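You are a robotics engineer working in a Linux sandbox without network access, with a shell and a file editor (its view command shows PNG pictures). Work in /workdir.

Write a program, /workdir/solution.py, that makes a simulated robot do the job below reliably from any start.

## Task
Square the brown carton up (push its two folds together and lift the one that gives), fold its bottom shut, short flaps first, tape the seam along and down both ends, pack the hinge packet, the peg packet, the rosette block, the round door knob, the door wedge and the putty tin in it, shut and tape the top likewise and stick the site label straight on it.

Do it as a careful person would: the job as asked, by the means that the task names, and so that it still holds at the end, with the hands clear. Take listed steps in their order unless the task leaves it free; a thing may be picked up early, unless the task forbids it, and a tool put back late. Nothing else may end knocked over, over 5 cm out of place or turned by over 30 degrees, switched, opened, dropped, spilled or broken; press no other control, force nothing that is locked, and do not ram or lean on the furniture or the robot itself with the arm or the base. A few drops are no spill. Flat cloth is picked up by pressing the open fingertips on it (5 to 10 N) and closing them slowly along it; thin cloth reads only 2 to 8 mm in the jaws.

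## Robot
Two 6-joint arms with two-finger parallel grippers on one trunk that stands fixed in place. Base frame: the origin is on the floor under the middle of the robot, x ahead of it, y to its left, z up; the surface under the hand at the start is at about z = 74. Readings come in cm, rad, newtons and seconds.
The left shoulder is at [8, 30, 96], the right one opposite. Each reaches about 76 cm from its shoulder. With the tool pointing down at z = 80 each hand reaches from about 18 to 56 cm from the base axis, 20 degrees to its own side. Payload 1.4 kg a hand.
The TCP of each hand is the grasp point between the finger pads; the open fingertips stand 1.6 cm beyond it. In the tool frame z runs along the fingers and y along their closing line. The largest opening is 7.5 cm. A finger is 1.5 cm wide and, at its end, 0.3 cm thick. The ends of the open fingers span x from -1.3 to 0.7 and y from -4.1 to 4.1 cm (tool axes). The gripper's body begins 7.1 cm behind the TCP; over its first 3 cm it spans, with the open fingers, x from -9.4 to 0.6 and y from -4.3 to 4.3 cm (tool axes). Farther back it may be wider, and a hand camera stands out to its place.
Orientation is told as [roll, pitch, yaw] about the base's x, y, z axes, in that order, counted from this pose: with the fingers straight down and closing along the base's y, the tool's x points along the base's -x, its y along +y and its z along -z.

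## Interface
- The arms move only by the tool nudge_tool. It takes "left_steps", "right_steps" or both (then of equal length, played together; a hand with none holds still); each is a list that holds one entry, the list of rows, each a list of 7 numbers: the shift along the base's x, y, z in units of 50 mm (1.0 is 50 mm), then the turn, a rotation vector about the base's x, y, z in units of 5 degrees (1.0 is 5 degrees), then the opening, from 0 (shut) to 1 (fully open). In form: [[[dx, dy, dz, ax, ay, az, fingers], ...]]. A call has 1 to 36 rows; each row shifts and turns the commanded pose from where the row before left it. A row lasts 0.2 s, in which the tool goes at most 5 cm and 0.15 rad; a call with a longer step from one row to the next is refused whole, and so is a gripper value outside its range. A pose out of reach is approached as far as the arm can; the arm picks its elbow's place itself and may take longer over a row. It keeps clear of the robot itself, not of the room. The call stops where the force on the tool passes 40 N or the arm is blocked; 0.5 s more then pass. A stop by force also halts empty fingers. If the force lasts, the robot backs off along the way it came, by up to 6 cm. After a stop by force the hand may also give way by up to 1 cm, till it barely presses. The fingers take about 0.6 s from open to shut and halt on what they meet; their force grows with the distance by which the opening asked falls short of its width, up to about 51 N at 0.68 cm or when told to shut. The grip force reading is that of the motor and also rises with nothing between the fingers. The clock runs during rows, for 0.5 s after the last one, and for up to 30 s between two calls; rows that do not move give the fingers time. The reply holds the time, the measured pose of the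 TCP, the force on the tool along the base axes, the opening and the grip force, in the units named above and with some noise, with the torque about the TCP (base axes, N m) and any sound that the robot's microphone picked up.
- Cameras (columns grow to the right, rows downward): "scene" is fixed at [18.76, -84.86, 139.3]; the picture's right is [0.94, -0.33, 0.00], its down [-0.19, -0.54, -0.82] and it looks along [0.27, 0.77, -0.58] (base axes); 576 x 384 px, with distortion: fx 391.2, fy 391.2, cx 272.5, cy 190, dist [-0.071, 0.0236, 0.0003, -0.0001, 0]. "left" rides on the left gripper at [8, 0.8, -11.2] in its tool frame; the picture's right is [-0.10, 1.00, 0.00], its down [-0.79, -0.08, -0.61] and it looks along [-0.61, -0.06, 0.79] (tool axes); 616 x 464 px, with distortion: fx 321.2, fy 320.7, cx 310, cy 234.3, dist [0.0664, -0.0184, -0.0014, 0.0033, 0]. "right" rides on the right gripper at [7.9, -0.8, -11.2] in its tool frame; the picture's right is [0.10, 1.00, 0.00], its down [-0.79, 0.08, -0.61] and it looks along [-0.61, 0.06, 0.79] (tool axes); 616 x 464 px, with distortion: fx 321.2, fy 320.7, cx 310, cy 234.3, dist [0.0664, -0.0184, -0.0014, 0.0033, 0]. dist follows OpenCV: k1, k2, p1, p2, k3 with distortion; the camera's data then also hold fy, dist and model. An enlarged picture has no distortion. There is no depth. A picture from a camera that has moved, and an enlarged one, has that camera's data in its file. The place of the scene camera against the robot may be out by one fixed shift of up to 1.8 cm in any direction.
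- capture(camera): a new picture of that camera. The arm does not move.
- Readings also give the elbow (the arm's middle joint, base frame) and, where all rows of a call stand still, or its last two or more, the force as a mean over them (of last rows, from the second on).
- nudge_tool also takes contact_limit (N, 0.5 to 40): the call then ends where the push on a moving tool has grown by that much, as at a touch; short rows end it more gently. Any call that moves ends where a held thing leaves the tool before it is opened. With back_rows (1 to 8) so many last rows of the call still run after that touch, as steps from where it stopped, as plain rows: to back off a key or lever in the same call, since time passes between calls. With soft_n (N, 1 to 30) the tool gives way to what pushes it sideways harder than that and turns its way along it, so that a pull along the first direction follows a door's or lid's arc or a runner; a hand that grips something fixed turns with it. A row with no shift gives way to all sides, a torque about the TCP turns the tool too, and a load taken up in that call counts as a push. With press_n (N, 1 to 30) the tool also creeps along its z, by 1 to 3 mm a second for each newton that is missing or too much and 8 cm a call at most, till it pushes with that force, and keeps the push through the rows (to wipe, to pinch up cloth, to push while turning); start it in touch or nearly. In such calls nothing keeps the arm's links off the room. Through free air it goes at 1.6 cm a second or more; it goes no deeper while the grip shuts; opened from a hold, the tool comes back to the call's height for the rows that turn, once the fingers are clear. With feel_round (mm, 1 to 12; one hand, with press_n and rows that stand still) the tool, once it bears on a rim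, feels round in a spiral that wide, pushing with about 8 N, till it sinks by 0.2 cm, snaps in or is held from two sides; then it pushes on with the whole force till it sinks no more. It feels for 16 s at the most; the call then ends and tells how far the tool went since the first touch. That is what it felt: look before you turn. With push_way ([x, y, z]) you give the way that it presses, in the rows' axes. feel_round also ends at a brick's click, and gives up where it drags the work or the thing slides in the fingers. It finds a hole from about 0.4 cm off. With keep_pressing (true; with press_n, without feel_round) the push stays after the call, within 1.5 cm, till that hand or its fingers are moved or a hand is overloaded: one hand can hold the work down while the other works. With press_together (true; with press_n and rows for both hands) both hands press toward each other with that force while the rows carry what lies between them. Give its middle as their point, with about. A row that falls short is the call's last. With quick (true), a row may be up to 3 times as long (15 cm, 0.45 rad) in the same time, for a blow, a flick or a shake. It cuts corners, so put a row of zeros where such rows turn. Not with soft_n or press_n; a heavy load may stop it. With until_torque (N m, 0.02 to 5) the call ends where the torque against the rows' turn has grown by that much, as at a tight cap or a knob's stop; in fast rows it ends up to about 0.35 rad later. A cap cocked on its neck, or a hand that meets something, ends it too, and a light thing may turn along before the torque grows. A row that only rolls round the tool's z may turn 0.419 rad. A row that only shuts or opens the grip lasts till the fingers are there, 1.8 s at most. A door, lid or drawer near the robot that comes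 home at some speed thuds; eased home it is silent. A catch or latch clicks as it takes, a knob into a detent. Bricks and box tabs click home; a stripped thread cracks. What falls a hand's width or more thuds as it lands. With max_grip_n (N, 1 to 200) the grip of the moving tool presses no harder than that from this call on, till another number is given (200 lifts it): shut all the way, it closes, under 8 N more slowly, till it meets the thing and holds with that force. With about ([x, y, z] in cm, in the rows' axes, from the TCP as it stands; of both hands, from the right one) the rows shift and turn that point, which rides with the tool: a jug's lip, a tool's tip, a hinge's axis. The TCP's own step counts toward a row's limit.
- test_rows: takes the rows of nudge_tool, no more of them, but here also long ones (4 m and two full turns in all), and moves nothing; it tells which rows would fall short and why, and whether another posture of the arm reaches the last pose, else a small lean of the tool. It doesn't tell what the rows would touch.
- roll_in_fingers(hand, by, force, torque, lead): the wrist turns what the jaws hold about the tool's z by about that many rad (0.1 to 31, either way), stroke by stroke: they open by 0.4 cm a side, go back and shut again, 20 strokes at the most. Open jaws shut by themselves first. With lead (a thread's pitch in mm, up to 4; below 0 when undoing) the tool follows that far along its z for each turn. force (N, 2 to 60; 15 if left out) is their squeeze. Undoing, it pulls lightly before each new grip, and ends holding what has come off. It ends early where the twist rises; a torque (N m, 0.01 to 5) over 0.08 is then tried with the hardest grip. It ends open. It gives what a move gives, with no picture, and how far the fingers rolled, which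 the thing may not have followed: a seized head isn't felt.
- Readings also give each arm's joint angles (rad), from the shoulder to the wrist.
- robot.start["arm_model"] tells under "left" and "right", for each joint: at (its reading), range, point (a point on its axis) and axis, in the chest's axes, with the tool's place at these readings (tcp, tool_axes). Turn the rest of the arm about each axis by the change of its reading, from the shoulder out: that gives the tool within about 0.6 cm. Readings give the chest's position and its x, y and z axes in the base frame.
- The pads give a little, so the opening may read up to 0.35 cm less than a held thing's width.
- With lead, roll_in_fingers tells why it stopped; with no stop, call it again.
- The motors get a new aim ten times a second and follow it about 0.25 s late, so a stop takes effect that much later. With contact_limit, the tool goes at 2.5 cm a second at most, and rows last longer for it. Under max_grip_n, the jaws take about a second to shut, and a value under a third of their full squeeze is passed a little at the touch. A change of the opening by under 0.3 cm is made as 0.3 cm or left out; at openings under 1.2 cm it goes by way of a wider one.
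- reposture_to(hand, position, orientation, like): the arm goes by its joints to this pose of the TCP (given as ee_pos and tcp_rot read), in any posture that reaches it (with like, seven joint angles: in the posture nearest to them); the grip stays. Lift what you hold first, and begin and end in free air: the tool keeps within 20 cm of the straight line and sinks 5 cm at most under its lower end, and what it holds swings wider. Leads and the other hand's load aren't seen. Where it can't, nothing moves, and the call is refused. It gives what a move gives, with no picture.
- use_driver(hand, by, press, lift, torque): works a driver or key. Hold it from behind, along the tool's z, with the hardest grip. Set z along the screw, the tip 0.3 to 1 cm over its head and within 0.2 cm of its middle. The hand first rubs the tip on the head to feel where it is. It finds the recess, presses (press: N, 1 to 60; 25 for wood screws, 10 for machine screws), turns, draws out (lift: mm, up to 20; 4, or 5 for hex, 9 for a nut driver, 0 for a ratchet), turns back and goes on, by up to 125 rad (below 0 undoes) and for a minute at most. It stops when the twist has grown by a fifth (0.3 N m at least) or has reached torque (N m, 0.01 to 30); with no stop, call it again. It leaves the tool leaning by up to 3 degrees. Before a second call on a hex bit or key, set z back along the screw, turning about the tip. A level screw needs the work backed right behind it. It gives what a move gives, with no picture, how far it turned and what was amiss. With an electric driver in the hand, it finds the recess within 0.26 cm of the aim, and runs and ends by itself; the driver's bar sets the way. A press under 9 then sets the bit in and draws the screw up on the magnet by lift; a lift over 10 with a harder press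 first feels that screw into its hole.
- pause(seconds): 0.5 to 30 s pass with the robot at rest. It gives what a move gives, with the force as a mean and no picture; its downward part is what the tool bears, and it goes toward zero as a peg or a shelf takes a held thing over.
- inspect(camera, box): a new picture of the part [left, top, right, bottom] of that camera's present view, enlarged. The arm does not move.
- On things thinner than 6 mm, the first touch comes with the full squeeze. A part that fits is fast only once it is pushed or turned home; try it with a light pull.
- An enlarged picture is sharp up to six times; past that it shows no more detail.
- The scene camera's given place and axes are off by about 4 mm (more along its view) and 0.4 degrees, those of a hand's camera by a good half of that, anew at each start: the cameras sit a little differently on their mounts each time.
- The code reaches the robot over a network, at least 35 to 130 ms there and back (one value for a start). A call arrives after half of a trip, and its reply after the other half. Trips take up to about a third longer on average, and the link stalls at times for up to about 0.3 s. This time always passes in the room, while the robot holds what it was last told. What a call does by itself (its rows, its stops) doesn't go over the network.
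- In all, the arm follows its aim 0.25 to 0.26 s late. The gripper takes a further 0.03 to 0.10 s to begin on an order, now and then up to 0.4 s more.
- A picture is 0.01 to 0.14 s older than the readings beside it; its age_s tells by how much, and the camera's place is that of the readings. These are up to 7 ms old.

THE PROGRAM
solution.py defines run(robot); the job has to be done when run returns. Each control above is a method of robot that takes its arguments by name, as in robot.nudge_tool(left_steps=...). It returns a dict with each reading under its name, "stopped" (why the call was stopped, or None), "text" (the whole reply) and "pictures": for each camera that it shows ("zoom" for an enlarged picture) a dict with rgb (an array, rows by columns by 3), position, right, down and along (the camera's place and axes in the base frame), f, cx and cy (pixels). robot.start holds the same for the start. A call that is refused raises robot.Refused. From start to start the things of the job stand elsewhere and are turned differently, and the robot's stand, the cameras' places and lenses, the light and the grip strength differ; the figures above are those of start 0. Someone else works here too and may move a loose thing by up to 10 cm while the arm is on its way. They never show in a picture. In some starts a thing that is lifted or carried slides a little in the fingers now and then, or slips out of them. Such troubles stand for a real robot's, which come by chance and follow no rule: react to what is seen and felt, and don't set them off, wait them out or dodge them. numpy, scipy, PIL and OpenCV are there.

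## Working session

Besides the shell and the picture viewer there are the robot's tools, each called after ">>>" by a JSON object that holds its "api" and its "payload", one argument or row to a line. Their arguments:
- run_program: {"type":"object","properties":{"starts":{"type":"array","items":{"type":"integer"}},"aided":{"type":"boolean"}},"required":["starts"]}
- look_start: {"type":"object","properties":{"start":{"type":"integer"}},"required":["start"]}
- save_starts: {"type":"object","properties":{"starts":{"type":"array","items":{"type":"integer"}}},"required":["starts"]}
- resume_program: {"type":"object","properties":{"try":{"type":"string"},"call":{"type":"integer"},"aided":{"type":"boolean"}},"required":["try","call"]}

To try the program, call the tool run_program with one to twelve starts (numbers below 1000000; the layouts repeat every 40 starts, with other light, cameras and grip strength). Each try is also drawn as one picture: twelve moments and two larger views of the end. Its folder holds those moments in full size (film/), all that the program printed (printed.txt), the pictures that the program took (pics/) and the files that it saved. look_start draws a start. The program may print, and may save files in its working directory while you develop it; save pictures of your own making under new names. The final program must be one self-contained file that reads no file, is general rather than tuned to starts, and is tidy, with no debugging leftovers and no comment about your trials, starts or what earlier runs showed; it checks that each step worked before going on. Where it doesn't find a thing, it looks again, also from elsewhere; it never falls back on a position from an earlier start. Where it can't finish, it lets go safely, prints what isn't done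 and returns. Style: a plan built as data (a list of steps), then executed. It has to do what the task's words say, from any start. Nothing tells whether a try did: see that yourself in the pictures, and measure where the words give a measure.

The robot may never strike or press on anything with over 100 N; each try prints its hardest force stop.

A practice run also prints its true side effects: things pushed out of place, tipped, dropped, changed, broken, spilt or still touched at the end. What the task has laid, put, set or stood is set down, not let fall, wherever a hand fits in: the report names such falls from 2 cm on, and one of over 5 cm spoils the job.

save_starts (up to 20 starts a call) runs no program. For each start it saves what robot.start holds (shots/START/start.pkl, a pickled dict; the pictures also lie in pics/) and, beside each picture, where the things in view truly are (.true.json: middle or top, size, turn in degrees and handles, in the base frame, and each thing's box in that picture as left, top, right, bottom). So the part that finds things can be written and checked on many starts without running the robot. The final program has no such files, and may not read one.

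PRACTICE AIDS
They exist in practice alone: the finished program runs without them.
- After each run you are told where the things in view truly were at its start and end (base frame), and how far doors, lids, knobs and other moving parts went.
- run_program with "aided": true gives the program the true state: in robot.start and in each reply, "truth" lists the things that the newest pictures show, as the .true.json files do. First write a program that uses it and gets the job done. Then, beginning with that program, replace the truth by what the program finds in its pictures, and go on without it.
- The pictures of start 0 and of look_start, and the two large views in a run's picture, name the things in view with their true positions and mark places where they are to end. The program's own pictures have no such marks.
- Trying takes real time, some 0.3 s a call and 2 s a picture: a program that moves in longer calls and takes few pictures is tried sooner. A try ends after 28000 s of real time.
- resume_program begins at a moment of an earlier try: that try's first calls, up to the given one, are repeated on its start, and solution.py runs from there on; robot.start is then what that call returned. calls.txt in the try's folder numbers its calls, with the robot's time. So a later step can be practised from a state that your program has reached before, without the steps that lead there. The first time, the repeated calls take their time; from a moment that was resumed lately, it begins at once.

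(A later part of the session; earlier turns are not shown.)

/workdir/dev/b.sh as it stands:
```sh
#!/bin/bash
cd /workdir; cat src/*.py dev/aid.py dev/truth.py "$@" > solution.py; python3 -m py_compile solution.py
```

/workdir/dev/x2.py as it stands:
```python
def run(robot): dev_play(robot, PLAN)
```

>>> {"api": "run_program", "payload": {
  "starts": [1,4,9,13,17,21],
  "aided": true
}}

```text
start 1: the program ran to its end; ended at 994 s after 500 calls; force stops 0; side effects: site wedge was dropped, not set down; door wedge was let fall 7 cm into its place; picture: runs/122_start1/film.png
truly, at the start (base frame, cm): brown carton middle [51.4, 7.5, 74.2], turned -82.0 degrees; hinge packet middle [55.8, 35.1, 75.4], turned 174.0 degrees; brown carton inside top [47.0, 6.9, 82.8], turned -82.0 degrees; peg packet middle [41.8, 29.2, 75.7], turned 12.0 degrees; rosette block middle [58.8, 25.9, 75.2], turned -161.0 degrees; round door knob middle [71.4, 27.9, 75.9], turned -109.0 degrees; door wedge middle [66.3, 39.3, 75.5], turned -24.0 degrees; putty tin middle [47.2, 49.9, 75.7], turned 116.0 degrees; site label middle [51.7, -48.6, 81.5], turned -111.0 degrees; brown carton front bottom flap middle [42.1, 6.2, 74.2], turned to 0.0 degrees (shut 90.0, open 0.0); brown carton back bottom flap middle [44.5, -10.6, 75.2], turned to 0.0 degrees (shut 90.0, open 0.0); brown carton left bottom flap middle [42.0, 9.8, 74.9], turned to 0.0 degrees (shut 90.0, open 0.0); brown carton right bottom flap middle [45.4, -14.0, 74.5], turned to -0.0 degrees (shut 90.0, open 0.0); brown carton back wall middle [53.8, -9.3, 75.2], turned to 178.0 degrees (shut 90.0, open 0.0); brown carton left wall middle [50.9, 11.0, 74.9], turned to 2.0 degrees (shut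 90.0, open 0.0); brown carton front top flap middle [60.7, 8.8, 74.2], turned to 0.0 degrees (shut 90.0, open 0.0)
truly, at the end (base frame, cm): hinge packet middle [55.8, 35.1, 75.4], turned 174.0 degrees; brown carton inside top [47.0, 6.9, 82.8], turned -82.0 degrees; rosette block middle [58.8, 25.9, 75.2], turned -161.0 degrees; round door knob middle [71.4, 27.9, 75.9], turned -109.0 degrees; door wedge middle [68.1, 40.2, 75.5], turned -35.0 degrees; putty tin middle [47.2, 49.9, 75.7], turned 116.0 degrees; site label middle [51.7, -48.6, 81.5], turned -111.0 degrees; label feeder middle [54.2, -49.6, 77.7], turned -111.0 degrees; blue tape gun middle [53.4, -29.9, 76.9], turned -4.0 degrees; brown carton right bottom flap middle [45.4, -14.0, 74.5], turned to -0.0 degrees (shut 90.0, open 0.0); brown carton left bottom flap middle [42.0, 9.8, 74.9], turned to 0.0 degrees (shut 90.0, open 0.0); brown carton back bottom flap middle [44.5, -10.6, 75.2], turned to 0.0 degrees (shut 90.0, open 0.0)
truly, parts that move: brown carton front bottom flap turns from 90 (shut) to 0 (open) degrees: 0 at the start, 0 to 0 on the way, 0 at the end; brown carton back bottom flap turns from 90 (shut) to 0 (open) degrees: 0 at the start, 0 to 0 on the way, 0 at the end; brown carton left bottom flap turns from 90 (shut) to 0 (open) degrees: 0 at the start, 0 to 0 on the way, 0 at the end; brown carton right bottom flap turns from 90 (shut) to 0 (open) degrees: -0 at the start, -0 to -0 on the way, -0 at the end; brown carton back wall turns from 90 (shut) to 0 (open) degrees: 178 at the start, 178 to 178 on the way, 178 at the end; brown carton left wall turns from 90 (shut) to 0 (open) degrees: 2 at the start, 2 to 2 on the way, 2 at the end; brown carton front top flap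 turns from 90 (shut) to 0 (open) degrees: 0 at the start, 0 to 0 on the way, 0 at the end; brown carton left top flap turns from 90 (shut) to 0 (open) degrees: 0 at the start, 0 to 0 on the way, 0 at the end
Trying again to toss: the fingers have come down on the door wedge.

start 4: the program ran to its end; ended at 1398 s after 727 calls; force stops 0; side effects: none; picture: runs/122_start4/film.png
truly, at the start (base frame, cm): brown carton middle [43.5, 9.0, 74.2], turned -90.0 degrees; hinge packet middle [33.0, 27.0, 75.4], turned -2.0 degrees; brown carton inside top [39.0, 9.0, 82.8], turned -90.0 degrees; peg packet middle [54.7, 45.6, 75.7], turned 99.0 degrees; rosette block middle [44.4, 44.9, 75.2], turned 128.0 degrees; round door knob middle [63.0, 40.1, 75.9], turned -90.0 degrees; door wedge middle [30.7, 42.6, 75.5], turned 96.0 degrees; putty tin middle [61.6, 13.4, 75.7], turned -26.0 degrees; site label middle [42.0, -45.0, 81.5], turned -90.0 degrees; label feeder middle [44.6, -45.0, 77.7], turned -90.0 degrees; blue tape gun middle [45.9, -30.3, 76.9], turned 5.0 degrees; brown carton right bottom flap middle [34.5, -11.5, 74.5], turned to -0.0 degrees (shut 90.0, open 0.0); brown carton right wall middle [43.5, -11.5, 74.5], turned to 2.0 degrees (shut 90.0, open 0.0); brown carton back bottom flap middle [34.1, -8.0, 75.2], turned to 0.0 degrees (shut 90.0, open 0.0); brown carton back wall middle [43.5, -8.0, 75.2], turned to 178.0 degrees (shut 90.0, open 0.0); brown carton back top flap middle [52.9, -8.0, 75.2], turned to 0.0 degrees (shut 90.0, open 0.0)
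truly, at the end (base frame, cm): hinge packet middle [33.0, 27.0, 75.4], turned -2.0 degrees; brown carton inside top [39.0, 9.0, 82.8], turned -90.0 degrees; peg packet middle [54.7, 45.6, 75.7], turned 99.0 degrees; rosette block middle [44.6, 45.0, 75.2], turned 126.0 degrees; round door knob middle [63.0, 40.1, 75.9], turned -90.0 degrees; door wedge middle [35.2, 45.2, 75.5], turned -3.0 degrees; putty tin middle [61.6, 13.4, 75.7], turned -26.0 degrees; site label middle [42.0, -45.0, 81.5], turned -90.0 degrees; label feeder middle [44.6, -45.0, 77.7], turned -90.0 degrees; blue tape gun middle [45.9, -30.3, 76.9], turned 5.0 degrees; brown carton left bottom flap middle [34.5, 12.5, 74.9], turned to 0.0 degrees (shut 90.0, open 0.0); brown carton right bottom flap middle [34.5, -11.5, 74.5], turned to -0.0 degrees (shut 90.0, open 0.0); brown carton left wall middle [43.5, 12.5, 74.9], turned to 2.0 degrees (shut 90.0, open 0.0); brown carton front bottom flap middle [34.1, 9.0, 74.2], turned to 0.0 degrees (shut 90.0, open 0.0); brown carton back bottom flap middle [34.1, -8.0, 75.2], turned to 0.0 degrees (shut 90.0, open 0.0); brown carton right wall middle [43.5, -11.5, 74.5], turned to 2.0 degrees (shut 90.0, open 0.0)
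truly, parts that move: brown carton right bottom flap turns from 90 (shut) to 0 (open) degrees: -0 at the start, -0 to -0 on the way, -0 at the end; brown carton right wall turns from 90 (shut) to 0 (open) degrees: 2 at the start, 2 to 2 on the way, 2 at the end; brown carton back bottom flap turns from 90 (shut) to 0 (open) degrees: 0 at the start, 0 to 0 on the way, 0 at the end; brown carton back wall turns from 90 (shut) to 0 (open) degrees: 178 at the start, 178 to 178 on the way, 178 at the end; brown carton back top flap turns from 90 (shut) to 0 (open) degrees: 0 at the start, 0 to 0 on the way, 0 at the end; brown carton left bottom flap turns from 90 (shut) to 0 (open) degrees: 0 at the start, 0 to 0 on the way, 0 at the end; brown carton front bottom flap turns from 90 (shut) to 0 (open) degrees: 0 at the start, 0 to 0 on the way, 0 at the end; brown carton left wall turns from 90 (shut) to 0 (open) degrees: 2 at the start, 2 to 2 on the way, 2 at the end
Trying again to toss: the door wedge cannot be taken as it lies now.

start 9: the program ran to its end; ended at 899 s after 481 calls; force stops 0; side effects: site wedge was dropped, not set down; door wedge was let fall 5 cm into its place; picture: runs/122_start9/film.png
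truly, at the start (base frame, cm): brown carton middle [49.5, 22.0, 74.2], turned -88.0 degrees; hinge packet middle [40.8, 40.5, 75.4], turned -28.0 degrees; brown carton inside top [45.1, 21.8, 82.8], turned -88.0 degrees; peg packet middle [73.4, 47.2, 75.7], turned -77.0 degrees; rosette block middle [53.8, 51.0, 75.2], turned -68.0 degrees; round door knob middle [45.4, 58.0, 75.9], turned 170.0 degrees; door wedge middle [65.3, 38.6, 75.5], turned -10.0 degrees; putty tin middle [64.9, 55.9, 75.7], turned -59.0 degrees; site label middle [63.0, -31.9, 81.5], turned -97.0 degrees; brown carton back bottom flap middle [40.8, 4.7, 75.2], turned to 0.0 degrees (shut 90.0, open 0.0); brown carton right bottom flap middle [41.3, 1.2, 74.5], turned to -0.0 degrees (shut 90.0, open 0.0); brown carton left bottom flap middle [40.4, 25.2, 74.9], turned to 0.0 degrees (shut 90.0, open 0.0); brown carton back wall middle [50.2, 5.0, 75.2], turned to 178.0 degrees (shut 90.0, open 0.0); brown carton front bottom flap middle [40.2, 21.6, 74.2], turned to 0.0 degrees (shut 90.0, open 0.0); brown carton left wall middle [49.4, 25.5, 74.9], turned to 2.0 degrees (shut 90.0, open 0.0); brown carton back top flap middle [59.6, 5.4, 75.2], turned to 0.0 degrees (shut 90.0, open 0.0)
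truly, at the end (base frame, cm): brown carton middle [49.5, 22.0, 74.2], turned -88.0 degrees; hinge packet middle [40.8, 40.5, 75.4], turned -28.0 degrees; brown carton inside top [45.1, 21.8, 82.8], turned -88.0 degrees; peg packet middle [73.4, 47.2, 75.7], turned -77.0 degrees; rosette block middle [53.8, 51.0, 75.2], turned -68.0 degrees; round door knob middle [45.4, 58.0, 75.9], turned 170.0 degrees; door wedge middle [66.8, 37.1, 75.5], turned -5.0 degrees; putty tin middle [64.9, 55.9, 75.7], turned -59.0 degrees; site label middle [63.0, -31.9, 81.5], turned -97.0 degrees; brown carton left bottom flap middle [40.4, 25.2, 74.9], turned to 0.0 degrees (shut 90.0, open 0.0); brown carton front bottom flap middle [40.2, 21.6, 74.2], turned to 0.0 degrees (shut 90.0, open 0.0); brown carton left wall middle [49.4, 25.5, 74.9], turned to 2.0 degrees (shut 90.0, open 0.0); brown carton left top flap middle [58.4, 25.8, 74.9], turned to 0.0 degrees (shut 90.0, open 0.0); brown carton front top flap middle [58.9, 22.3, 74.2], turned to 0.0 degrees (shut 90.0, open 0.0)
truly, parts that move: brown carton back bottom flap turns from 90 (shut) to 0 (open) degrees: 0 at the start, 0 to 0 on the way, 0 at the end; brown carton right bottom flap turns from 90 (shut) to 0 (open) degrees: -0 at the start, -0 to -0 on the way, -0 at the end; brown carton left bottom flap turns from 90 (shut) to 0 (open) degrees: 0 at the start, 0 to 0 on the way, 0 at the end; brown carton back wall turns from 90 (shut) to 0 (open) degrees: 178 at the start, 178 to 178 on the way, 178 at the end; brown carton front bottom flap turns from 90 (shut) to 0 (open) degrees: 0 at the start, 0 to 0 on the way, 0 at the end; brown carton left wall turns from 90 (shut) to 0 (open) degrees: 2 at the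 start, 2 to 2 on the way, 2 at the end; brown carton back top flap turns from 90 (shut) to 0 (open) degrees: 0 at the start, 0 to 0 on the way, 0 at the end; brown carton left top flap turns from 90 (shut) to 0 (open) degrees: 0 at the start, 0 to 0 on the way, 0 at the end

start 13: the program ran to its end; ended at 249 s after 129 calls; force stops 0; side effects: none; picture: runs/122_start13/film.png
truly, at the start (base frame, cm): brown carton middle [44.3, 0.5, 74.2], turned -94.0 degrees; hinge packet middle [38.2, 23.7, 75.4], turned 88.0 degrees; brown carton inside top [39.9, 0.8, 82.8], turned -94.0 degrees; peg packet middle [32.0, 35.9, 75.7], turned -117.0 degrees; rosette block middle [61.7, 35.1, 75.2], turned -103.0 degrees; round door knob middle [48.3, 24.1, 75.9], turned 92.0 degrees; door wedge middle [44.4, 33.5, 75.5], turned -152.0 degrees; putty tin middle [59.0, 22.7, 75.7], turned -179.0 degrees; site label middle [44.7, -53.1, 81.5], turned -111.0 degrees; brown carton back bottom flap middle [33.9, -15.9, 75.2], turned to 0.0 degrees (shut 90.0, open 0.0); brown carton front bottom flap middle [35.0, 1.1, 74.2], turned to 0.0 degrees (shut 90.0, open 0.0); brown carton right bottom flap middle [34.1, -19.4, 74.5], turned to -0.0 degrees (shut 90.0, open 0.0); brown carton back wall middle [43.3, -16.5, 75.2], turned to 178.0 degrees (shut 90.0, open 0.0); brown carton left bottom flap middle [35.6, 4.6, 74.9], turned to 0.0 degrees (shut 90.0, open 0.0); brown carton right wall middle [43.0, -20.0, 74.5], turned to 2.0 degrees (shut 90.0, open 0.0); brown carton left wall middle [44.6, 4.0, 74.9], turned to 2.0 degrees (shut 90.0, open 0.0)
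truly, at the end (base frame, cm): hinge packet middle [38.2, 23.7, 75.4], turned 88.0 degrees; peg packet middle [32.0, 35.9, 75.7], turned -117.0 degrees; rosette block middle [61.7, 35.1, 75.2], turned -103.0 degrees; round door knob middle [48.3, 24.1, 75.9], turned 92.0 degrees; door wedge middle [40.2, 46.0, 75.5], turned 174.0 degrees; putty tin middle [59.0, 22.7, 75.7], turned -179.0 degrees; site label middle [44.7, -53.1, 81.5], turned -111.0 degrees; label feeder middle [47.2, -54.0, 77.7], turned -111.0 degrees; brown carton right bottom flap middle [34.1, -19.4, 74.5], turned to -0.0 degrees (shut 90.0, open 0.0); brown carton back bottom flap middle [33.9, -15.9, 75.2], turned to 0.0 degrees (shut 90.0, open 0.0); brown carton right wall middle [43.0, -20.0, 74.5], turned to 2.0 degrees (shut 90.0, open 0.0); blue tape gun middle [53.1, -37.3, 76.9], turned 4.0 degrees; brown carton back wall middle [43.3, -16.5, 75.2], turned to 178.0 degrees (shut 90.0, open 0.0); brown carton right top flap middle [52.0, -20.5, 74.5], turned to -0.0 degrees (shut 90.0, open 0.0); brown carton back top flap middle [52.6, -17.0, 75.2], turned to 0.0 degrees (shut 90.0, open 0.0)
truly, parts that move: brown carton back bottom flap turns from 90 (shut) to 0 (open) degrees: 0 at the start, 0 to 0 on the way, 0 at the end; brown carton front bottom flap turns from 90 (shut) to 0 (open) degrees: 0 at the start, 0 to 0 on the way, 0 at the end; brown carton right bottom flap turns from 90 (shut) to 0 (open) degrees: -0 at the start, -0 to -0 on the way, -0 at the end; brown carton back wall turns from 90 (shut) to 0 (open) degrees: 178 at the start, 178 to 178 on the way, 178 at the end; brown carton left bottom flap turns from 90 (shut) to 0 (open) degrees: 0 at the start,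 0 to 0 on the way, 0 at the end; brown carton right wall turns from 90 (shut) to 0 (open) degrees: 2 at the start, 2 to 2 on the way, 2 at the end; brown carton left wall turns from 90 (shut) to 0 (open) degrees: 2 at the start, 2 to 2 on the way, 2 at the end; brown carton right top flap turns from 90 (shut) to 0 (open) degrees: -0 at the start, -0 to -0 on the way, -0 at the end

start 17: the program ran to its end; ended at 918 s after 482 calls; force stops 0; side effects: none; picture: runs/122_start17/film.png
truly, at the start (base frame, cm): brown carton middle [36.7, 9.1, 74.2], turned -63.0 degrees; hinge packet middle [36.5, 28.3, 75.4], turned -95.0 degrees; brown carton inside top [32.7, 7.0, 82.8], turned -63.0 degrees; peg packet middle [28.6, 39.9, 75.7], turned 96.0 degrees; rosette block middle [36.7, 47.2, 75.2], turned 48.0 degrees; round door knob middle [62.1, 17.8, 75.9], turned 61.0 degrees; door wedge middle [56.4, 28.1, 75.5], turned -165.0 degrees; putty tin middle [56.9, 39.3, 75.7], turned 82.0 degrees; site label middle [33.2, -46.9, 81.5], turned -122.0 degrees; label feeder middle [35.4, -48.3, 77.7], turned -122.0 degrees; blue tape gun middle [49.2, -27.8, 76.9], turned 1.0 degrees; brown carton left top flap middle [43.1, 16.3, 74.9], turned to 0.0 degrees (shut 90.0, open 0.0); brown carton left wall middle [35.1, 12.2, 74.9], turned to 2.0 degrees (shut 90.0, open 0.0); brown carton right bottom flap middle [38.0, -13.3, 74.5], turned to -0.0 degrees (shut 90.0, open 0.0); brown carton left bottom flap middle [27.1, 8.1, 74.9], turned to 0.0 degrees (shut 90.0, open 0.0); brown carton front top flap middle [45.1, 13.3, 74.2], turned to 0.0 degrees (shut 90.0, open 0.0)
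truly, at the end (base frame, cm): hinge packet middle [36.5, 28.3, 75.4], turned -95.0 degrees; brown carton inside top [32.7, 7.0, 82.8], turned -63.0 degrees; peg packet middle [28.6, 39.9, 75.7], turned 96.0 degrees; rosette block middle [36.7, 47.2, 75.2], turned 48.0 degrees; round door knob middle [62.1, 17.8, 75.9], turned 61.0 degrees; door wedge middle [48.3, 25.5, 74.9], turned -136.0 degrees; putty tin middle [56.9, 39.3, 75.7], turned 82.0 degrees; site label middle [33.2, -46.9, 81.5], turned -122.0 degrees; label feeder middle [35.4, -48.3, 77.7], turned -122.0 degrees; blue tape gun middle [49.2, -27.8, 76.9], turned 1.0 degrees; brown carton right bottom flap middle [38.0, -13.3, 74.5], turned to -0.0 degrees (shut 90.0, open 0.0); brown carton back bottom flap middle [36.1, -10.3, 75.2], turned to 0.0 degrees (shut 90.0, open 0.0); brown carton left wall middle [35.1, 12.2, 74.9], turned to 2.0 degrees (shut 90.0, open 0.0); brown carton left top flap middle [43.1, 16.3, 74.8], turned to 0.2 degrees (shut 90.0, open 0.0); brown carton left bottom flap middle [27.1, 8.1, 74.9], turned to 0.0 degrees (shut 90.0, open 0.0); brown carton front top flap middle [45.1, 13.3, 74.2], turned to 0.0 degrees (shut 90.0, open 0.0)
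truly, parts that move: brown carton left top flap turns from 90 (shut) to 0 (open) degrees: 0 at the start, 0 to 0.2 on the way, 0.2 at the end; brown carton left wall turns from 90 (shut) to 0 (open) degrees: 2 at the start, 2 to 2 on the way, 2 at the end; brown carton right bottom flap turns from 90 (shut) to 0 (open) degrees: -0 at the start, -0 to -0 on the way, -0 at the end; brown carton left bottom flap turns from 90 (shut) to 0 (open) degrees: 0 at the start, 0 to 0 on the way, 0 at the end; brown carton front top flap turns from 90 (shut) to 0 (open) degrees: 0 at the start, 0 to 0 on the way, 0 at the end; brown carton back bottom flap turns from 90 (shut) to 0 (open) degrees: 0 at the start, 0 to 0 on the way, 0 at the end; brown carton back wall turns from 90 (shut) to 0 (open) degrees: 178 at the start, 178 to 178 on the way, 178 at the end; brown carton back top flap turns from 90 (shut) to 0 (open) degrees: 0 at the start, 0 to 0 on the way, 0 at the end

start 21: the program ran to its end; ended at 253 s after 126 calls; force stops 0; side effects: none; picture: runs/122_start21/film.png
truly, at the start (base frame, cm): brown carton middle [45.7, 0.4, 74.2], turned -103.0 degrees; hinge packet middle [59.2, 24.1, 75.4], turned -45.0 degrees; brown carton inside top [41.3, 1.5, 82.8], turned -103.0 degrees; peg packet middle [27.5, 40.8, 75.7], turned 69.0 degrees; rosette block middle [39.1, 23.0, 75.2], turned -76.0 degrees; round door knob middle [48.4, 27.0, 75.9], turned 121.0 degrees; door wedge middle [43.8, 42.5, 75.5], turned -118.0 degrees; putty tin middle [59.1, 35.7, 75.7], turned -91.0 degrees; site label middle [38.1, -53.4, 81.5], turned -91.0 degrees; brown carton back bottom flap middle [32.7, -14.0, 75.2], turned to 0.0 degrees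 (shut 90.0, open 0.0); brown carton front bottom flap middle [36.5, 2.6, 74.2], turned to 0.0 degrees (shut 90.0, open 0.0); brown carton left bottom flap middle [37.7, 5.9, 74.9], turned to 0.0 degrees (shut 90.0, open 0.0); brown carton back wall middle [41.8, -16.1, 75.2], turned to 178.0 degrees (shut 90.0, open 0.0); brown carton left wall middle [46.5, 3.9, 74.9], turned to 2.0 degrees (shut 90.0, open 0.0); brown carton back top flap middle [50.9, -18.2, 75.2], turned to 0.0 degrees (shut 90.0, open 0.0); brown carton front top flap middle [54.8, -1.7, 74.2], turned to 0.0 degrees (shut 90.0, open 0.0)
truly, at the end (base frame, cm): hinge packet middle [59.2, 24.1, 75.4], turned -45.0 degrees; brown carton inside top [41.3, 1.5, 82.8], turned -103.0 degrees; peg packet middle [27.5, 40.8, 75.7], turned 69.0 degrees; rosette block middle [39.1, 23.0, 75.2], turned -76.0 degrees; round door knob middle [48.4, 27.0, 75.9], turned 121.0 degrees; door wedge middle [42.0, 45.0, 75.5], turned 123.0 degrees; putty tin middle [59.1, 35.7, 75.7], turned -91.0 degrees; site label middle [38.1, -53.4, 81.5], turned -91.0 degrees; label feeder middle [40.7, -53.5, 77.7], turned -91.0 degrees; blue tape gun middle [42.1, -37.7, 76.9], turned 3.0 degrees; brown carton right bottom flap middle [32.3, -17.5, 74.5], turned to -0.0 degrees (shut 90.0, open 0.0); brown carton right wall middle [41.0, -19.5, 74.5], turned to 2.0 degrees (shut 90.0, open 0.0); brown carton back bottom flap middle [32.7, -14.0, 75.2], turned to 0.0 degrees (shut 90.0, open 0.0); brown carton back wall middle [41.8, -16.1, 75.2], turned to 178.0 degrees (shut 90.0, open 0.0); brown carton right top flap middle [49.8, -21.6, 74.5], turned to -0.0 degrees (shut 90.0, open 0.0); brown carton back top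 flap middle [50.9, -18.2, 75.2], turned to 0.0 degrees (shut 90.0, open 0.0)
truly, parts that move: brown carton back bottom flap turns from 90 (shut) to 0 (open) degrees: 0 at the start, 0 to 0 on the way, 0 at the end; brown carton front bottom flap turns from 90 (shut) to 0 (open) degrees: 0 at the start, 0 to 0 on the way, 0 at the end; brown carton left bottom flap turns from 90 (shut) to 0 (open) degrees: 0 at the start, 0 to 0 on the way, 0 at the end; brown carton back wall turns from 90 (shut) to 0 (open) degrees: 178 at the start, 178 to 178 on the way, 178 at the end; brown carton left wall turns from 90 (shut) to 0 (open) degrees: 2 at the start, 2 to 2 on the way, 2 at the end; brown carton back top flap turns from 90 (shut) to 0 (open) degrees: 0 at the start, 0 to 0 on the way, 0 at the end; brown carton front top flap turns from 90 (shut) to 0 (open) degrees: 0 at the start, 0 to 0 on the way, 0 at the end; brown carton left top flap turns from 90 (shut) to 0 (open) degrees: 0 at the start, 0 to 0 on the way, 0 at the end
```

```bash
cd /workdir && for f in runs/122_*/log.txt; do echo $f; grep -E "TOLD|FAILED|turn up|GAVE|no place|clamped|== [23]" $f | cut -c1-210; done
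```

```text
runs/122_start1/log.txt
FAILED in 2 toss t=101 call=46 Trouble('the fingers have come down on the door wedge')  | require:38 < take:2053 < toss:2755
no place
TOLD door wedge  {'centre': [66.4, 39.4, 75.5], 'yaw': -24.0, 'tilt': 0, 'foot_top_z': [74.0, 77.0]} upright
no place
TOLD door wedge  {'centre': [67.1, 39.3, 75.5], 'yaw': -24.0, 'tilt': 0, 'foot_top_z': [74.0, 77.0]} upright
no place
TOLD door wedge  {'centre': [67.3, 39.5, 75.5], 'yaw': -24.0, 'tilt': 0, 'foot_top_z': [74.0, 77.0]} upright
no place
TOLD door wedge  {'centre': [68.0, 40.2, 75.5], 'yaw': -33.0, 'tilt': 0, 'foot_top_z': [74.0, 77.0]} upright
no place
TOLD door wedge  {'centre': [67.9, 40.3, 75.5], 'yaw': -34.0, 'tilt': 0, 'foot_top_z': [74.0, 77.0]} upright
no place
TOLD door wedge  {'centre': [67.9, 40.3, 75.5], 'yaw': -34.0, 'tilt': 0, 'foot_top_z': [74.0, 77.0]} upright
no place
TOLD door wedge  {'centre': [68.1, 40.2, 75.5], 'yaw': -35.0, 'tilt': 0, 'foot_top_z': [74.0, 77.0]} upright
== 2 toss t=984.1 call=493 cpu=347 mb=492
== 3 mend t=984.1 call=493 cpu=0 mb=492
runs/122_start13/log.txt
TOLD door wedge  {'centre': [43.6, 45.0, 75.8], 'yaw': -135.0, 'tilt': 90, 'foot_top_z': [74.0, 77.6]} fallen
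== 2 toss t=195.6 call=96 cpu=49 mb=455
turn up door wedge (0, 1) [42.51 46.09 75.8 ] -134.69 [90.  0.] -> [40.44 46.06 76.86]
   <clamped> t=211 door   err [-0.2 -0.6] dz -0.3 yaw 0 tilt 90 op 2.92
[clamped] t=211 l p=[43.7 47.2 76.9] dp=[ 0.2  0.1 -0.1] dR=[-0. -0.  1.] P=[-0.2  0.1  0.4] op=2.92 q=[-27  52  78  49  90  19] lag=[ 0  1  1 -1 -1  0]
TOLD door wedge  {'centre': [40.2, 46.0, 75.5], 'yaw': 174.0, 'tilt': 0, 'foot_top_z': [74.0, 77.0]} upright
== 3 mend t=235.8 call=123 cpu=7 mb=455
runs/122_start17/log.txt
TOLD door wedge  {'centre': [43.4, 42.0, 74.6], 'yaw': -174.0, 'tilt': 159, 'foot_top_z': [71.7, 77.4]} upright
TOLD door wedge  {'centre': [51.0, 28.2, 74.6], 'yaw': -177.0, 'tilt': 159, 'foot_top_z': [71.7, 77.4]} upright
TOLD door wedge  {'centre': [45.4, 50.1, 74.6], 'yaw': -174.0, 'tilt': 159, 'foot_top_z': [71.7, 77.4]} upright
TOLD door wedge  {'centre': [44.1, 40.6, 74.6], 'yaw': -154.0, 'tilt': 159, 'foot_top_z': [71.7, 77.4]} upright
TOLD door wedge  {'centre': [44.9, 31.1, 74.6], 'yaw': 154.0, 'tilt': 159, 'foot_top_z': [71.7, 77.4]} upright
TOLD door wedge  {'centre': [48.2, 27.0, 74.6], 'yaw': 150.0, 'tilt': 159, 'foot_top_z': [71.7, 77.4]} upright
TOLD door wedge  {'centre': [48.3, 25.5, 74.9], 'yaw': -136.0, 'tilt': 166, 'foot_top_z': [72.4, 77.3]} upright
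== 2 toss t=907.8 call=475 cpu=304 mb=480
== 3 mend t=907.8 call=475 cpu=0 mb=480
runs/122_start21/log.txt
TOLD door wedge  {'centre': [43.6, 44.3, 75.8], 'yaw': -160.0, 'tilt': 90, 'foot_top_z': [74.0, 77.6]} fallen
== 2 toss t=197.9 call=95 cpu=46 mb=453
turn up door wedge (0, 1) [43.64 44.44 75.8 ] -159.64 [90.  0.] -> [41.71 43.   76.86]
   <clamped> t=213 door   err [-0.9 -0.1] dz -0.3 yaw 0 tilt 90 op 2.92
[clamped] t=213 l p=[45.  45.  76.8] dp=[ 0.1  0.  -0.2] dR=[ 0. -0. -0.] P=[-0.1  0.   1.5] op=2.92 q=[-21  54  75  51  90  -1] lag=[0 1 0 0 0 0]
TOLD door wedge  {'centre': [42.0, 45.0, 75.5], 'yaw': 123.0, 'tilt': 0, 'foot_top_z': [74.0, 77.0]} upright
== 3 mend t=238.9 call=120 cpu=8 mb=453
runs/122_start4/log.txt
TOLD door wedge  {'centre': [34.1, 42.4, 75.5], 'yaw': 22.0, 'tilt': 0, 'foot_top_z': [74.0, 77.0]} upright
TOLD door wedge  {'centre': [49.9, 36.0, 74.6], 'yaw': -9.0, 'tilt': 159, 'foot_top_z': [71.7, 77.4]} upright
TOLD door wedge  {'centre': [38.3, 50.9, 74.6], 'yaw': 59.0, 'tilt': 159, 'foot_top_z': [71.7, 77.4]} upright
TOLD door wedge  {'centre': [53.1, 37.5, 74.6], 'yaw': -18.0, 'tilt': 159, 'foot_top_z': [71.7, 77.4]} upright
FAILED in 2 toss t=572 call=290 Shifted('the door wedge cannot be taken as it lies now')  | require:38 < plan:2041 < approach:1268 < take:2044 < toss:2755
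TOLD door wedge  {'centre': [44.4, 24.7, 75.5], 'yaw': 7.0, 'tilt': 0, 'foot_top_z': [74.0, 77.0]} upright
TOLD door wedge  {'centre': [55.2, 34.4, 75.5], 'yaw': 9.0, 'tilt': 0, 'foot_top_z': [74.0, 77.0]} upright
TOLD door wedge  {'centre': [37.7, 33.3, 75.5], 'yaw': 27.0, 'tilt': 0, 'foot_top_z': [74.0, 77.0]} upright
TOLD door wedge  {'centre': [52.3, 32.7, 75.5], 'yaw': -21.0, 'tilt': 0, 'foot_top_z': [74.0, 77.0]} upright
TOLD door wedge  {'centre': [36.7, 44.0, 75.5], 'yaw': 15.0, 'tilt': 0, 'foot_top_z': [74.0, 77.0]} upright
TOLD door wedge  {'centre': [38.9, 51.6, 75.8], 'yaw': 29.0, 'tilt': 90, 'foot_top_z': [74.0, 77.6]} fallen
== 2 toss t=1344.0 call=694 cpu=294 mb=458
turn up door wedge (0, 1) [36.86 52.63 75.8 ] 31.36 [-90.   0.] -> [31.98 45.   76.86]
   <clamped> t=1360 door   err [-0.9 -0.2] dz -0.3 yaw 2 tilt 90 op 2.28
[clamped] t=1360 l p=[36.6 52.1 77.1] dp=[0.9 0.2 0.1] dR=[ 1. -1. -1.] P=[-1.   0.5 -0.2] op=2.28 q=[-35  44  93  42  90  -5] lag=[ 0  1  0 -1 -1 -1]
TOLD door wedge  {'centre': [35.2, 45.2, 75.5], 'yaw': -3.0, 'tilt': 0, 'foot_top_z': [74.0, 77.0]} upright
== 3 mend t=1383.6 call=721 cpu=8 mb=458
runs/122_start9/log.txt
no place
TOLD door wedge  {'centre': [64.8, 38.6, 75.5], 'yaw': -4.0, 'tilt': 0, 'foot_top_z': [74.0, 77.0]} upright
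no place
TOLD door wedge  {'centre': [64.9, 38.0, 75.5], 'yaw': -5.0, 'tilt': 0, 'foot_top_z': [74.0, 77.0]} upright
no place
TOLD door wedge  {'centre': [65.1, 38.0, 75.5], 'yaw': -5.0, 'tilt': 0, 'foot_top_z': [74.0, 77.0]} upright
no place
TOLD door wedge  {'centre': [65.6, 37.7, 75.5], 'yaw': -6.0, 'tilt': 0, 'foot_top_z': [74.0, 77.0]} upright
no place
TOLD door wedge  {'centre': [65.8, 37.5, 75.5], 'yaw': -6.0, 'tilt': 0, 'foot_top_z': [74.0, 77.0]} upright
no place
TOLD door wedge  {'centre': [66.4, 37.2, 75.5], 'yaw': -6.0, 'tilt': 0, 'foot_top_z': [74.0, 77.0]} upright
no place
TOLD door wedge  {'centre': [66.8, 37.1, 75.5], 'yaw': -5.0, 'tilt': 0, 'foot_top_z': [74.0, 77.0]} upright
== 2 toss t=888.0 call=474 cpu=294 mb=444
== 3 mend t=888.0 call=474 cpu=0 mb=444
```

```bash
cd /workdir && grep -h "^sunk" runs/122_start1/log.txt | tr '\n' ' '; echo; grep -h "^sunk" runs/11[679]_*/log.txt | awk '{printf "%.1f\n",$2}' | sort -n | uniq -c | tr '\n' ';'; echo; grep -B6 -A3 "FAILED" runs/122_start1/log.txt | cut -c1-200
```

```text
sunk 0.8 sunk -1.35 sunk -1.32 sunk -1.35 sunk -1.38 sunk 0.37 sunk -1.34 sunk -1.32 
      1 -2.2;      1 -1.9;      1 -1.8;      5 -1.7;      8 -1.6;      3 -1.5;      6 -1.4;     14 -1.3;     15 -1.2;     31 -1.1;     29 -1.0;     23 -0.9;      6 -0.8;      5 -0.7;      3 -0.6;      1 -0.4;      1 -0.2;      2 -0.1;      5 0.0;      4 0.1;      4 0.2;      4 0.3;      1 0.7;      1 1.4;
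tf [ 0.07 -0.15  1.28] edges [ 33. -64.  61.]
   seen xy=[52.7  0.2] yaw=9 skew=-88 up=[0 0 0 0] m=0.11[  0.55   0.99 608.34] | err [0. 0.] 0 sk 0 fl [0 0 0 0] lo [0 0 0 0]
   seen round door knob [69.9 29.9] 0 m=0.06[  0.33   0.68 105.84] | err [-0.9  0.6] -0
== 1 take_stock t=57.2 call=35 cpu=54 mb=415
   seen door wedge [65.7 40.7] -23 m=0.12[ 0.81  0.81 16.75] | err [0.2 0.1] -0
sunk 0.8
FAILED in 2 toss t=101 call=46 Trouble('the fingers have come down on the door wedge')  | require:38 < take:2053 < toss:2755
[fail] t=101 l p=[64.8 42.  77. ] dp=[0.6 0.6 0.8] dR=[ 1. -1.  0.] P=[ 0.8 -0.5 -4.7] op=7.49 q=[-15  69  49  32  70 -32] lag=[ 0  1  0  0  1 -1]
[fail] t=101 r p=[ 25.8 -40.7  98.7] dp=[-0.   0.2 -0.2] dR=[-0. -0. -0.] P=[-0.6 -0.3  1.5] op=7.49 q=[-24 -16 116  64  90 -20] lag=[ 0 -1  0  0  0  0]
   seen xy=[52.7  0.2] yaw=9 skew=-88 up=[0 0 0 0] m=0.12[  0.62   0.98 271.33] | err [-0.  0.] 0 sk 0 fl [0 0 0 0] lo [0 0 0 0]
```

```bash
cd /workdir && for f in runs/11[679]_*/log.txt runs/122_start1/log.txt; do awk -v F=$f '/^put in|^set by/{g=$0} /^sunk/{s=$2; if (s>-0.35) {show=1; printf "%s | %s | sunk %s\n", F, substr(g,1,60), s}} /<shut>/{if(show){print substr($0,1,110)}} /^\[shut\]|^\[fail\].* l /{if(show){print substr($0,1,150); show=0}}' $f; done | head -80
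```

```text
runs/116_start44/log.txt | set by putty tin (0, 25, 0.0) 0 [51.82 34.01 75.7 ] 5 | sunk 1.39
[fail] t=118 l p=[61.8 14.4 77.6] dp=[ 1.2 -0.7  1.4] dR=[-2. -3. -1.] P=[ 1.3  0.1 -8.7] op=7.48 q=[16 66 52 35 96 15] lag=[ 0  4  3  1  0 -1]
runs/116_start44/log.txt | put in hinge packet (0, 10, -1.9500000000000002) | sunk 0.11
   <shut> t=604 hinge  err [-0.3  0. ] dz 0.0 yaw 1 tilt 0 op 4.75
runs/116_start44/log.txt | put in door wedge (0, 40, 1.3) | sunk 0.02
   <shut> t=651 door   err [0.1 0.2] dz 0.1 yaw 1 tilt 1 op 3.53
runs/116_start44/log.txt | put in rosette block (0, 50, 0.0) | sunk 0.04
   <shut> t=700 roset  err [-0.5 -0.3] dz 0.3 yaw 0 tilt 0 op 5.47
   <shut> t=748 peg p  err [-1.  -0.3] dz 0.0 yaw 1 tilt 0 op 4.15
   <shut> t=796 round  err [-0.5  0.2] dz 0.0 yaw 0 tilt 0 op 4.63
   <shut> t=824 round  err [-0.5  0. ] dz 0.0 yaw 0 tilt 0 op 4.56
   <shut> t=875 putty  err [-0.6  0.4] dz 0.0 yaw 0 tilt 0 op 5.22
   <shut> t=905 putty  err [-0.4  0.2] dz 0.0 yaw 0 tilt 0 op 5.21
runs/116_start57/log.txt | put in hinge packet (0, 10, -1.9500000000000002) | sunk 0.03
   <shut> t=666 hinge  err [-0.2 -0.3] dz 0.0 yaw -1 tilt 0 op 4.78
   <shut> t=716 roset  err [-0.6 -0.4] dz 0.0 yaw 1 tilt 0 op 5.51
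   <shut> t=764 door   err [-1.2 -0.4] dz 0.0 yaw -1 tilt 0 op 3.51
runs/116_start57/log.txt | put in peg packet (0, 10, -1.9500000000000002) | sunk 0.3
   <shut> t=810 peg p  err [ 0.  -0.3] dz 0.0 yaw 2 tilt 0 op 4.19
   <shut> t=861 putty  err [-0.8 -0.6] dz 0.0 yaw 0 tilt 0 op 5.2
   <shut> t=911 round  err [6.1 0.8] dz 0.0 yaw 0 tilt 0 op 0.0
[fail] t=911 l p=[61.5 17.1 74.8] dp=[-0.4  0.2 -0.1] dR=[0. 1. 1.] P=[ 1.1 -0.8 -1.6] op=0.0 q=[14 70 48 38 96 13] lag=[ 0 -1  1 -1  1  0]
runs/116_start61/log.txt | put in peg packet (0, 10, -1.9500000000000002) | sunk 0.26
   <shut> t=698 peg p  err [ 0.3 -0.2] dz 0.1 yaw -2 tilt 1 op 4.2
   <shut> t=745 hinge  err [-0.3 -0.1] dz 0.0 yaw 0 tilt 0 op 4.77
   <shut> t=774 hinge  err [0.1 0.2] dz 0.0 yaw 0 tilt 0 op 4.77
   <shut> t=817 round  err [-0.3  0.1] dz 0.0 yaw 0 tilt 0 op 4.52
   <shut> t=860 putty  err [-0.4 -0. ] dz 0.0 yaw 0 tilt 0 op 5.22
runs/116_start61/log.txt | put in putty tin (0, 10, 0.0) | sunk 0.28
   <shut> t=887 putty  err [-0.   0.1] dz 0.0 yaw 0 tilt 0 op 5.26
[fail] t=966 l p=[40.2  7.1 90. ] dp=[3.1 0.8 1.3] dR=[ -2. -14.   1.] P=[-2.5 -4.3 -5.4] op=0.91 q=[ 12  35  99  37  13 -46] lag=[ 2  5 -1  0  2  8]
runs/116_start62/log.txt | put in hinge packet (0, 5, -0.65) | sunk 0.23
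   <shut> t=705 hinge  err [ 0.3 -0.2] dz 0.1 yaw 0 tilt 0 op 4.75
   <shut> t=751 door   err [-0.6 -0.5] dz 0.0 yaw -1 tilt 0 op 3.51
   <shut> t=780 door   err [ 0.3 -0.5] dz 0.0 yaw 1 tilt 0 op 3.51
   <shut> t=823 peg p  err [-0.3 -0.6] dz 0.0 yaw -1 tilt 0 op 4.12
   <shut> t=868 putty  err [-0.3 -0.4] dz 0.0 yaw 0 tilt 0 op 5.25
   <shut> t=893 putty  err [-0.1 -0.3] dz 0.0 yaw 0 tilt 0 op 5.22
   <shut> t=936 round  err [-0.1 -0.2] dz 0.0 yaw 0 tilt 0 op 4.59
   <shut> t=966 round  err [-0.  -0.1] dz 0.0 yaw 0 tilt 0 op 4.54
runs/116_start65/log.txt | put in peg packet (0, 10, -1.9500000000000002) | sunk -0.06
   <shut> t=665 peg p  err [-0.2  0.1] dz 0.0 yaw 1 tilt 0 op 4.1
   <shut> t=712 hinge  err [-0.3 -0.4] dz 0.0 yaw 11 tilt 0 op 4.8
   <shut> t=742 hinge  err [-0.1 -0.2] dz 0.0 yaw 0 tilt 0 op 4.75
   <shut> t=785 round  err [-0.1 -0. ] dz 0.0 yaw 0 tilt 0 op 4.55
   <shut> t=834 putty  err [-0.3 -0.3] dz 0.0 yaw 0 tilt 0 op 5.17
runs/117_start40/log.txt | put in peg packet (180, 10, -1.9500000000000002) | sunk 0.2
   <shut> t=831 peg p  err [-0.2 -0. ] dz 0.0 yaw 0 tilt 0 op 4.39
   <shut> t=884 roset  err [-0.5 -0.2] dz 0.0 yaw 0 tilt 0 op 5.53
   <shut> t=913 roset  err [-0.5 -0.3] dz 0.0 yaw 0 tilt 0 op 5.53
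   <shut> t=957 round  err [-0.3 -0.4] dz 0.0 yaw 0 tilt 0 op 4.56
runs/117_start40/log.txt | set by putty tin (0, 25, 0.0) 0 [53.82 34.18 75.7 ] 5 | sunk 0.65
   <shut> t=1000 putty  err [-0.6 -0.3] dz 0.0 yaw 0 tilt 0 op 5.26
   <shut> t=1027 putty  err [-0.1 -0.2] dz 0.0 yaw 0 tilt 0 op 5.24
[fail] t=1107 l p=[40.4  6.8 89.8] dp=[3.3 0.4 1. ] dR=[ -3. -15.   0.] P=[-3.9 -1.3 -5.1] op=1.39 q=[ 12  36  99  35  12 -47] lag=[1 4 0 2 3 9]
runs/117_start45/log.txt | put in door wedge (180, 40, 0.65) | sunk -0.1
   <shut> t=628 door   err [-0.6 -0.1] dz 0.0 yaw 1 tilt 0 op 3.5
runs/117_start45/log.txt | put in peg packet (0, 10, -1.9500000000000002) | sunk -0.2
   <shut> t=674 peg p  err [-0.1  0. ] dz 0.0 yaw 1 tilt 0 op 4.35
   <shut> t=721 hinge  err [-7.8  5.4] dz 0.0 yaw 3 tilt 0 op 0.0
[fail] t=721 l p=[52.6 55.7 75.4] dp=[-0.  -0.2 -0.1] dR=[0. 0. 1.] P=[ 1.1  0.9 -1.5] op=0.0 q=[-29  63  61  37  91   1] lag=[ 0 -2  2 -1  0  0]
runs/117_start45/log.txt | set by hinge packet (0, 20, 0.0) 0 [45.32 57.53 75.4 ] 35 | sunk 0.05
   <shut> t=762 hinge  err [ 0.  -0.2] dz 0.0 yaw 1 tilt 0 op 4.8
   <shut> t=788 hinge  err [0.1 0. ] dz 0.0 yaw 0 tilt 0 op 4.78
   <shut> t=833 round  err [-0.2 -0.1] dz 0.0 yaw 0 tilt 0 op 4.62
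   <shut> t=877 putty  err [-0.6  0. ] dz 0.0 yaw 0 tilt 0 op 5.3
[fail] t=879 l p=[68.9 40.1 82.2] dp=[0. 0. 0.] dR=[0. 0. 0.] P=[0. 0. 0.] op=3.92 q=[-10  68  42  30  84  -8] lag=[0 0 0 0 0 0]
runs/117_start67/log.txt | put in hinge packet (0, 10, -1.3) | sunk 0.04
   <shut> t=584 hinge  err [ 0.1 -0.2] dz 0.0 yaw -1 tilt 0 op 4.79
[fail] t=588 l p=[ 32.2  34.6 103.7] dp=[0. 0. 0.] dR=[0. 0. 0.] P=[0. 0. 0.] op=0.0 q=[-13  -1  92  84 100  67] lag=[0 0 0 0 0 0]
runs/117_start67/log.txt | put in hinge packet (0, 10, -1.9500000000000002) | sunk 0.33
   <shut> t=665 hinge  err [ 0.2 -0.2] dz 0.0 yaw -2 tilt 0 op 4.79
   <shut> t=716 roset  err [-0.4 -0.3] dz 0.0 yaw 1 tilt 0 op 5.51
   <shut> t=764 door   err [ 0.  -0.2] dz 0.0 yaw 0 tilt 1 op 3.53
   <shut> t=820 peg p  err [ 0.1 -0.1] dz 0.0 yaw -1 tilt 0 op 4.37
   <shut> t=869 round  err [-0.2 -0.1] dz 0.0 yaw 0 tilt 0 op 4.64
   <shut> t=916 putty  err [-0.6 -0.3] dz 0.0 yaw 0 tilt 0 op 5.24
   <shut> t=946 putty  err [-0.1 -0.3] dz 0.0 yaw 0 tilt 0 op 5.24
runs/117_start86/log.txt | put in peg packet (180, 5, -1.3) | sunk 0.19
   <shut> t=774 peg p  err [-0.1  0.1] dz 0.0 yaw 0 tilt 0 op 4.36
```

```bash
cd /workdir && for r in 114 115 116 117 119; do echo -n "$r: "; for d in runs/${r}_*; do k=${d##*start}; echo -n "$((k%40)) "; done; echo; done; dev/b.sh dev/x2.py
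```

```text
114: bash: runs/114_: value too great for base (error token is "114_")
```

```bash
cd /workdir && for r in 114 115 116 117 119; do echo -n "$r: "; for d in runs/${r}_start*; do k=${d##*start}; [ -d "$d" ] && echo -n "$((k%40)) "; done; echo; done; dev/b.sh dev/x2.py
```

```text
114: 
115: 12 14 17 21 23 25 27 5 
116: 0 4 5 17 21 22 25 27 
117: 0 5 27 1 3 6 16 18 
119: 0 2 4 7 8 11 15 19 
```

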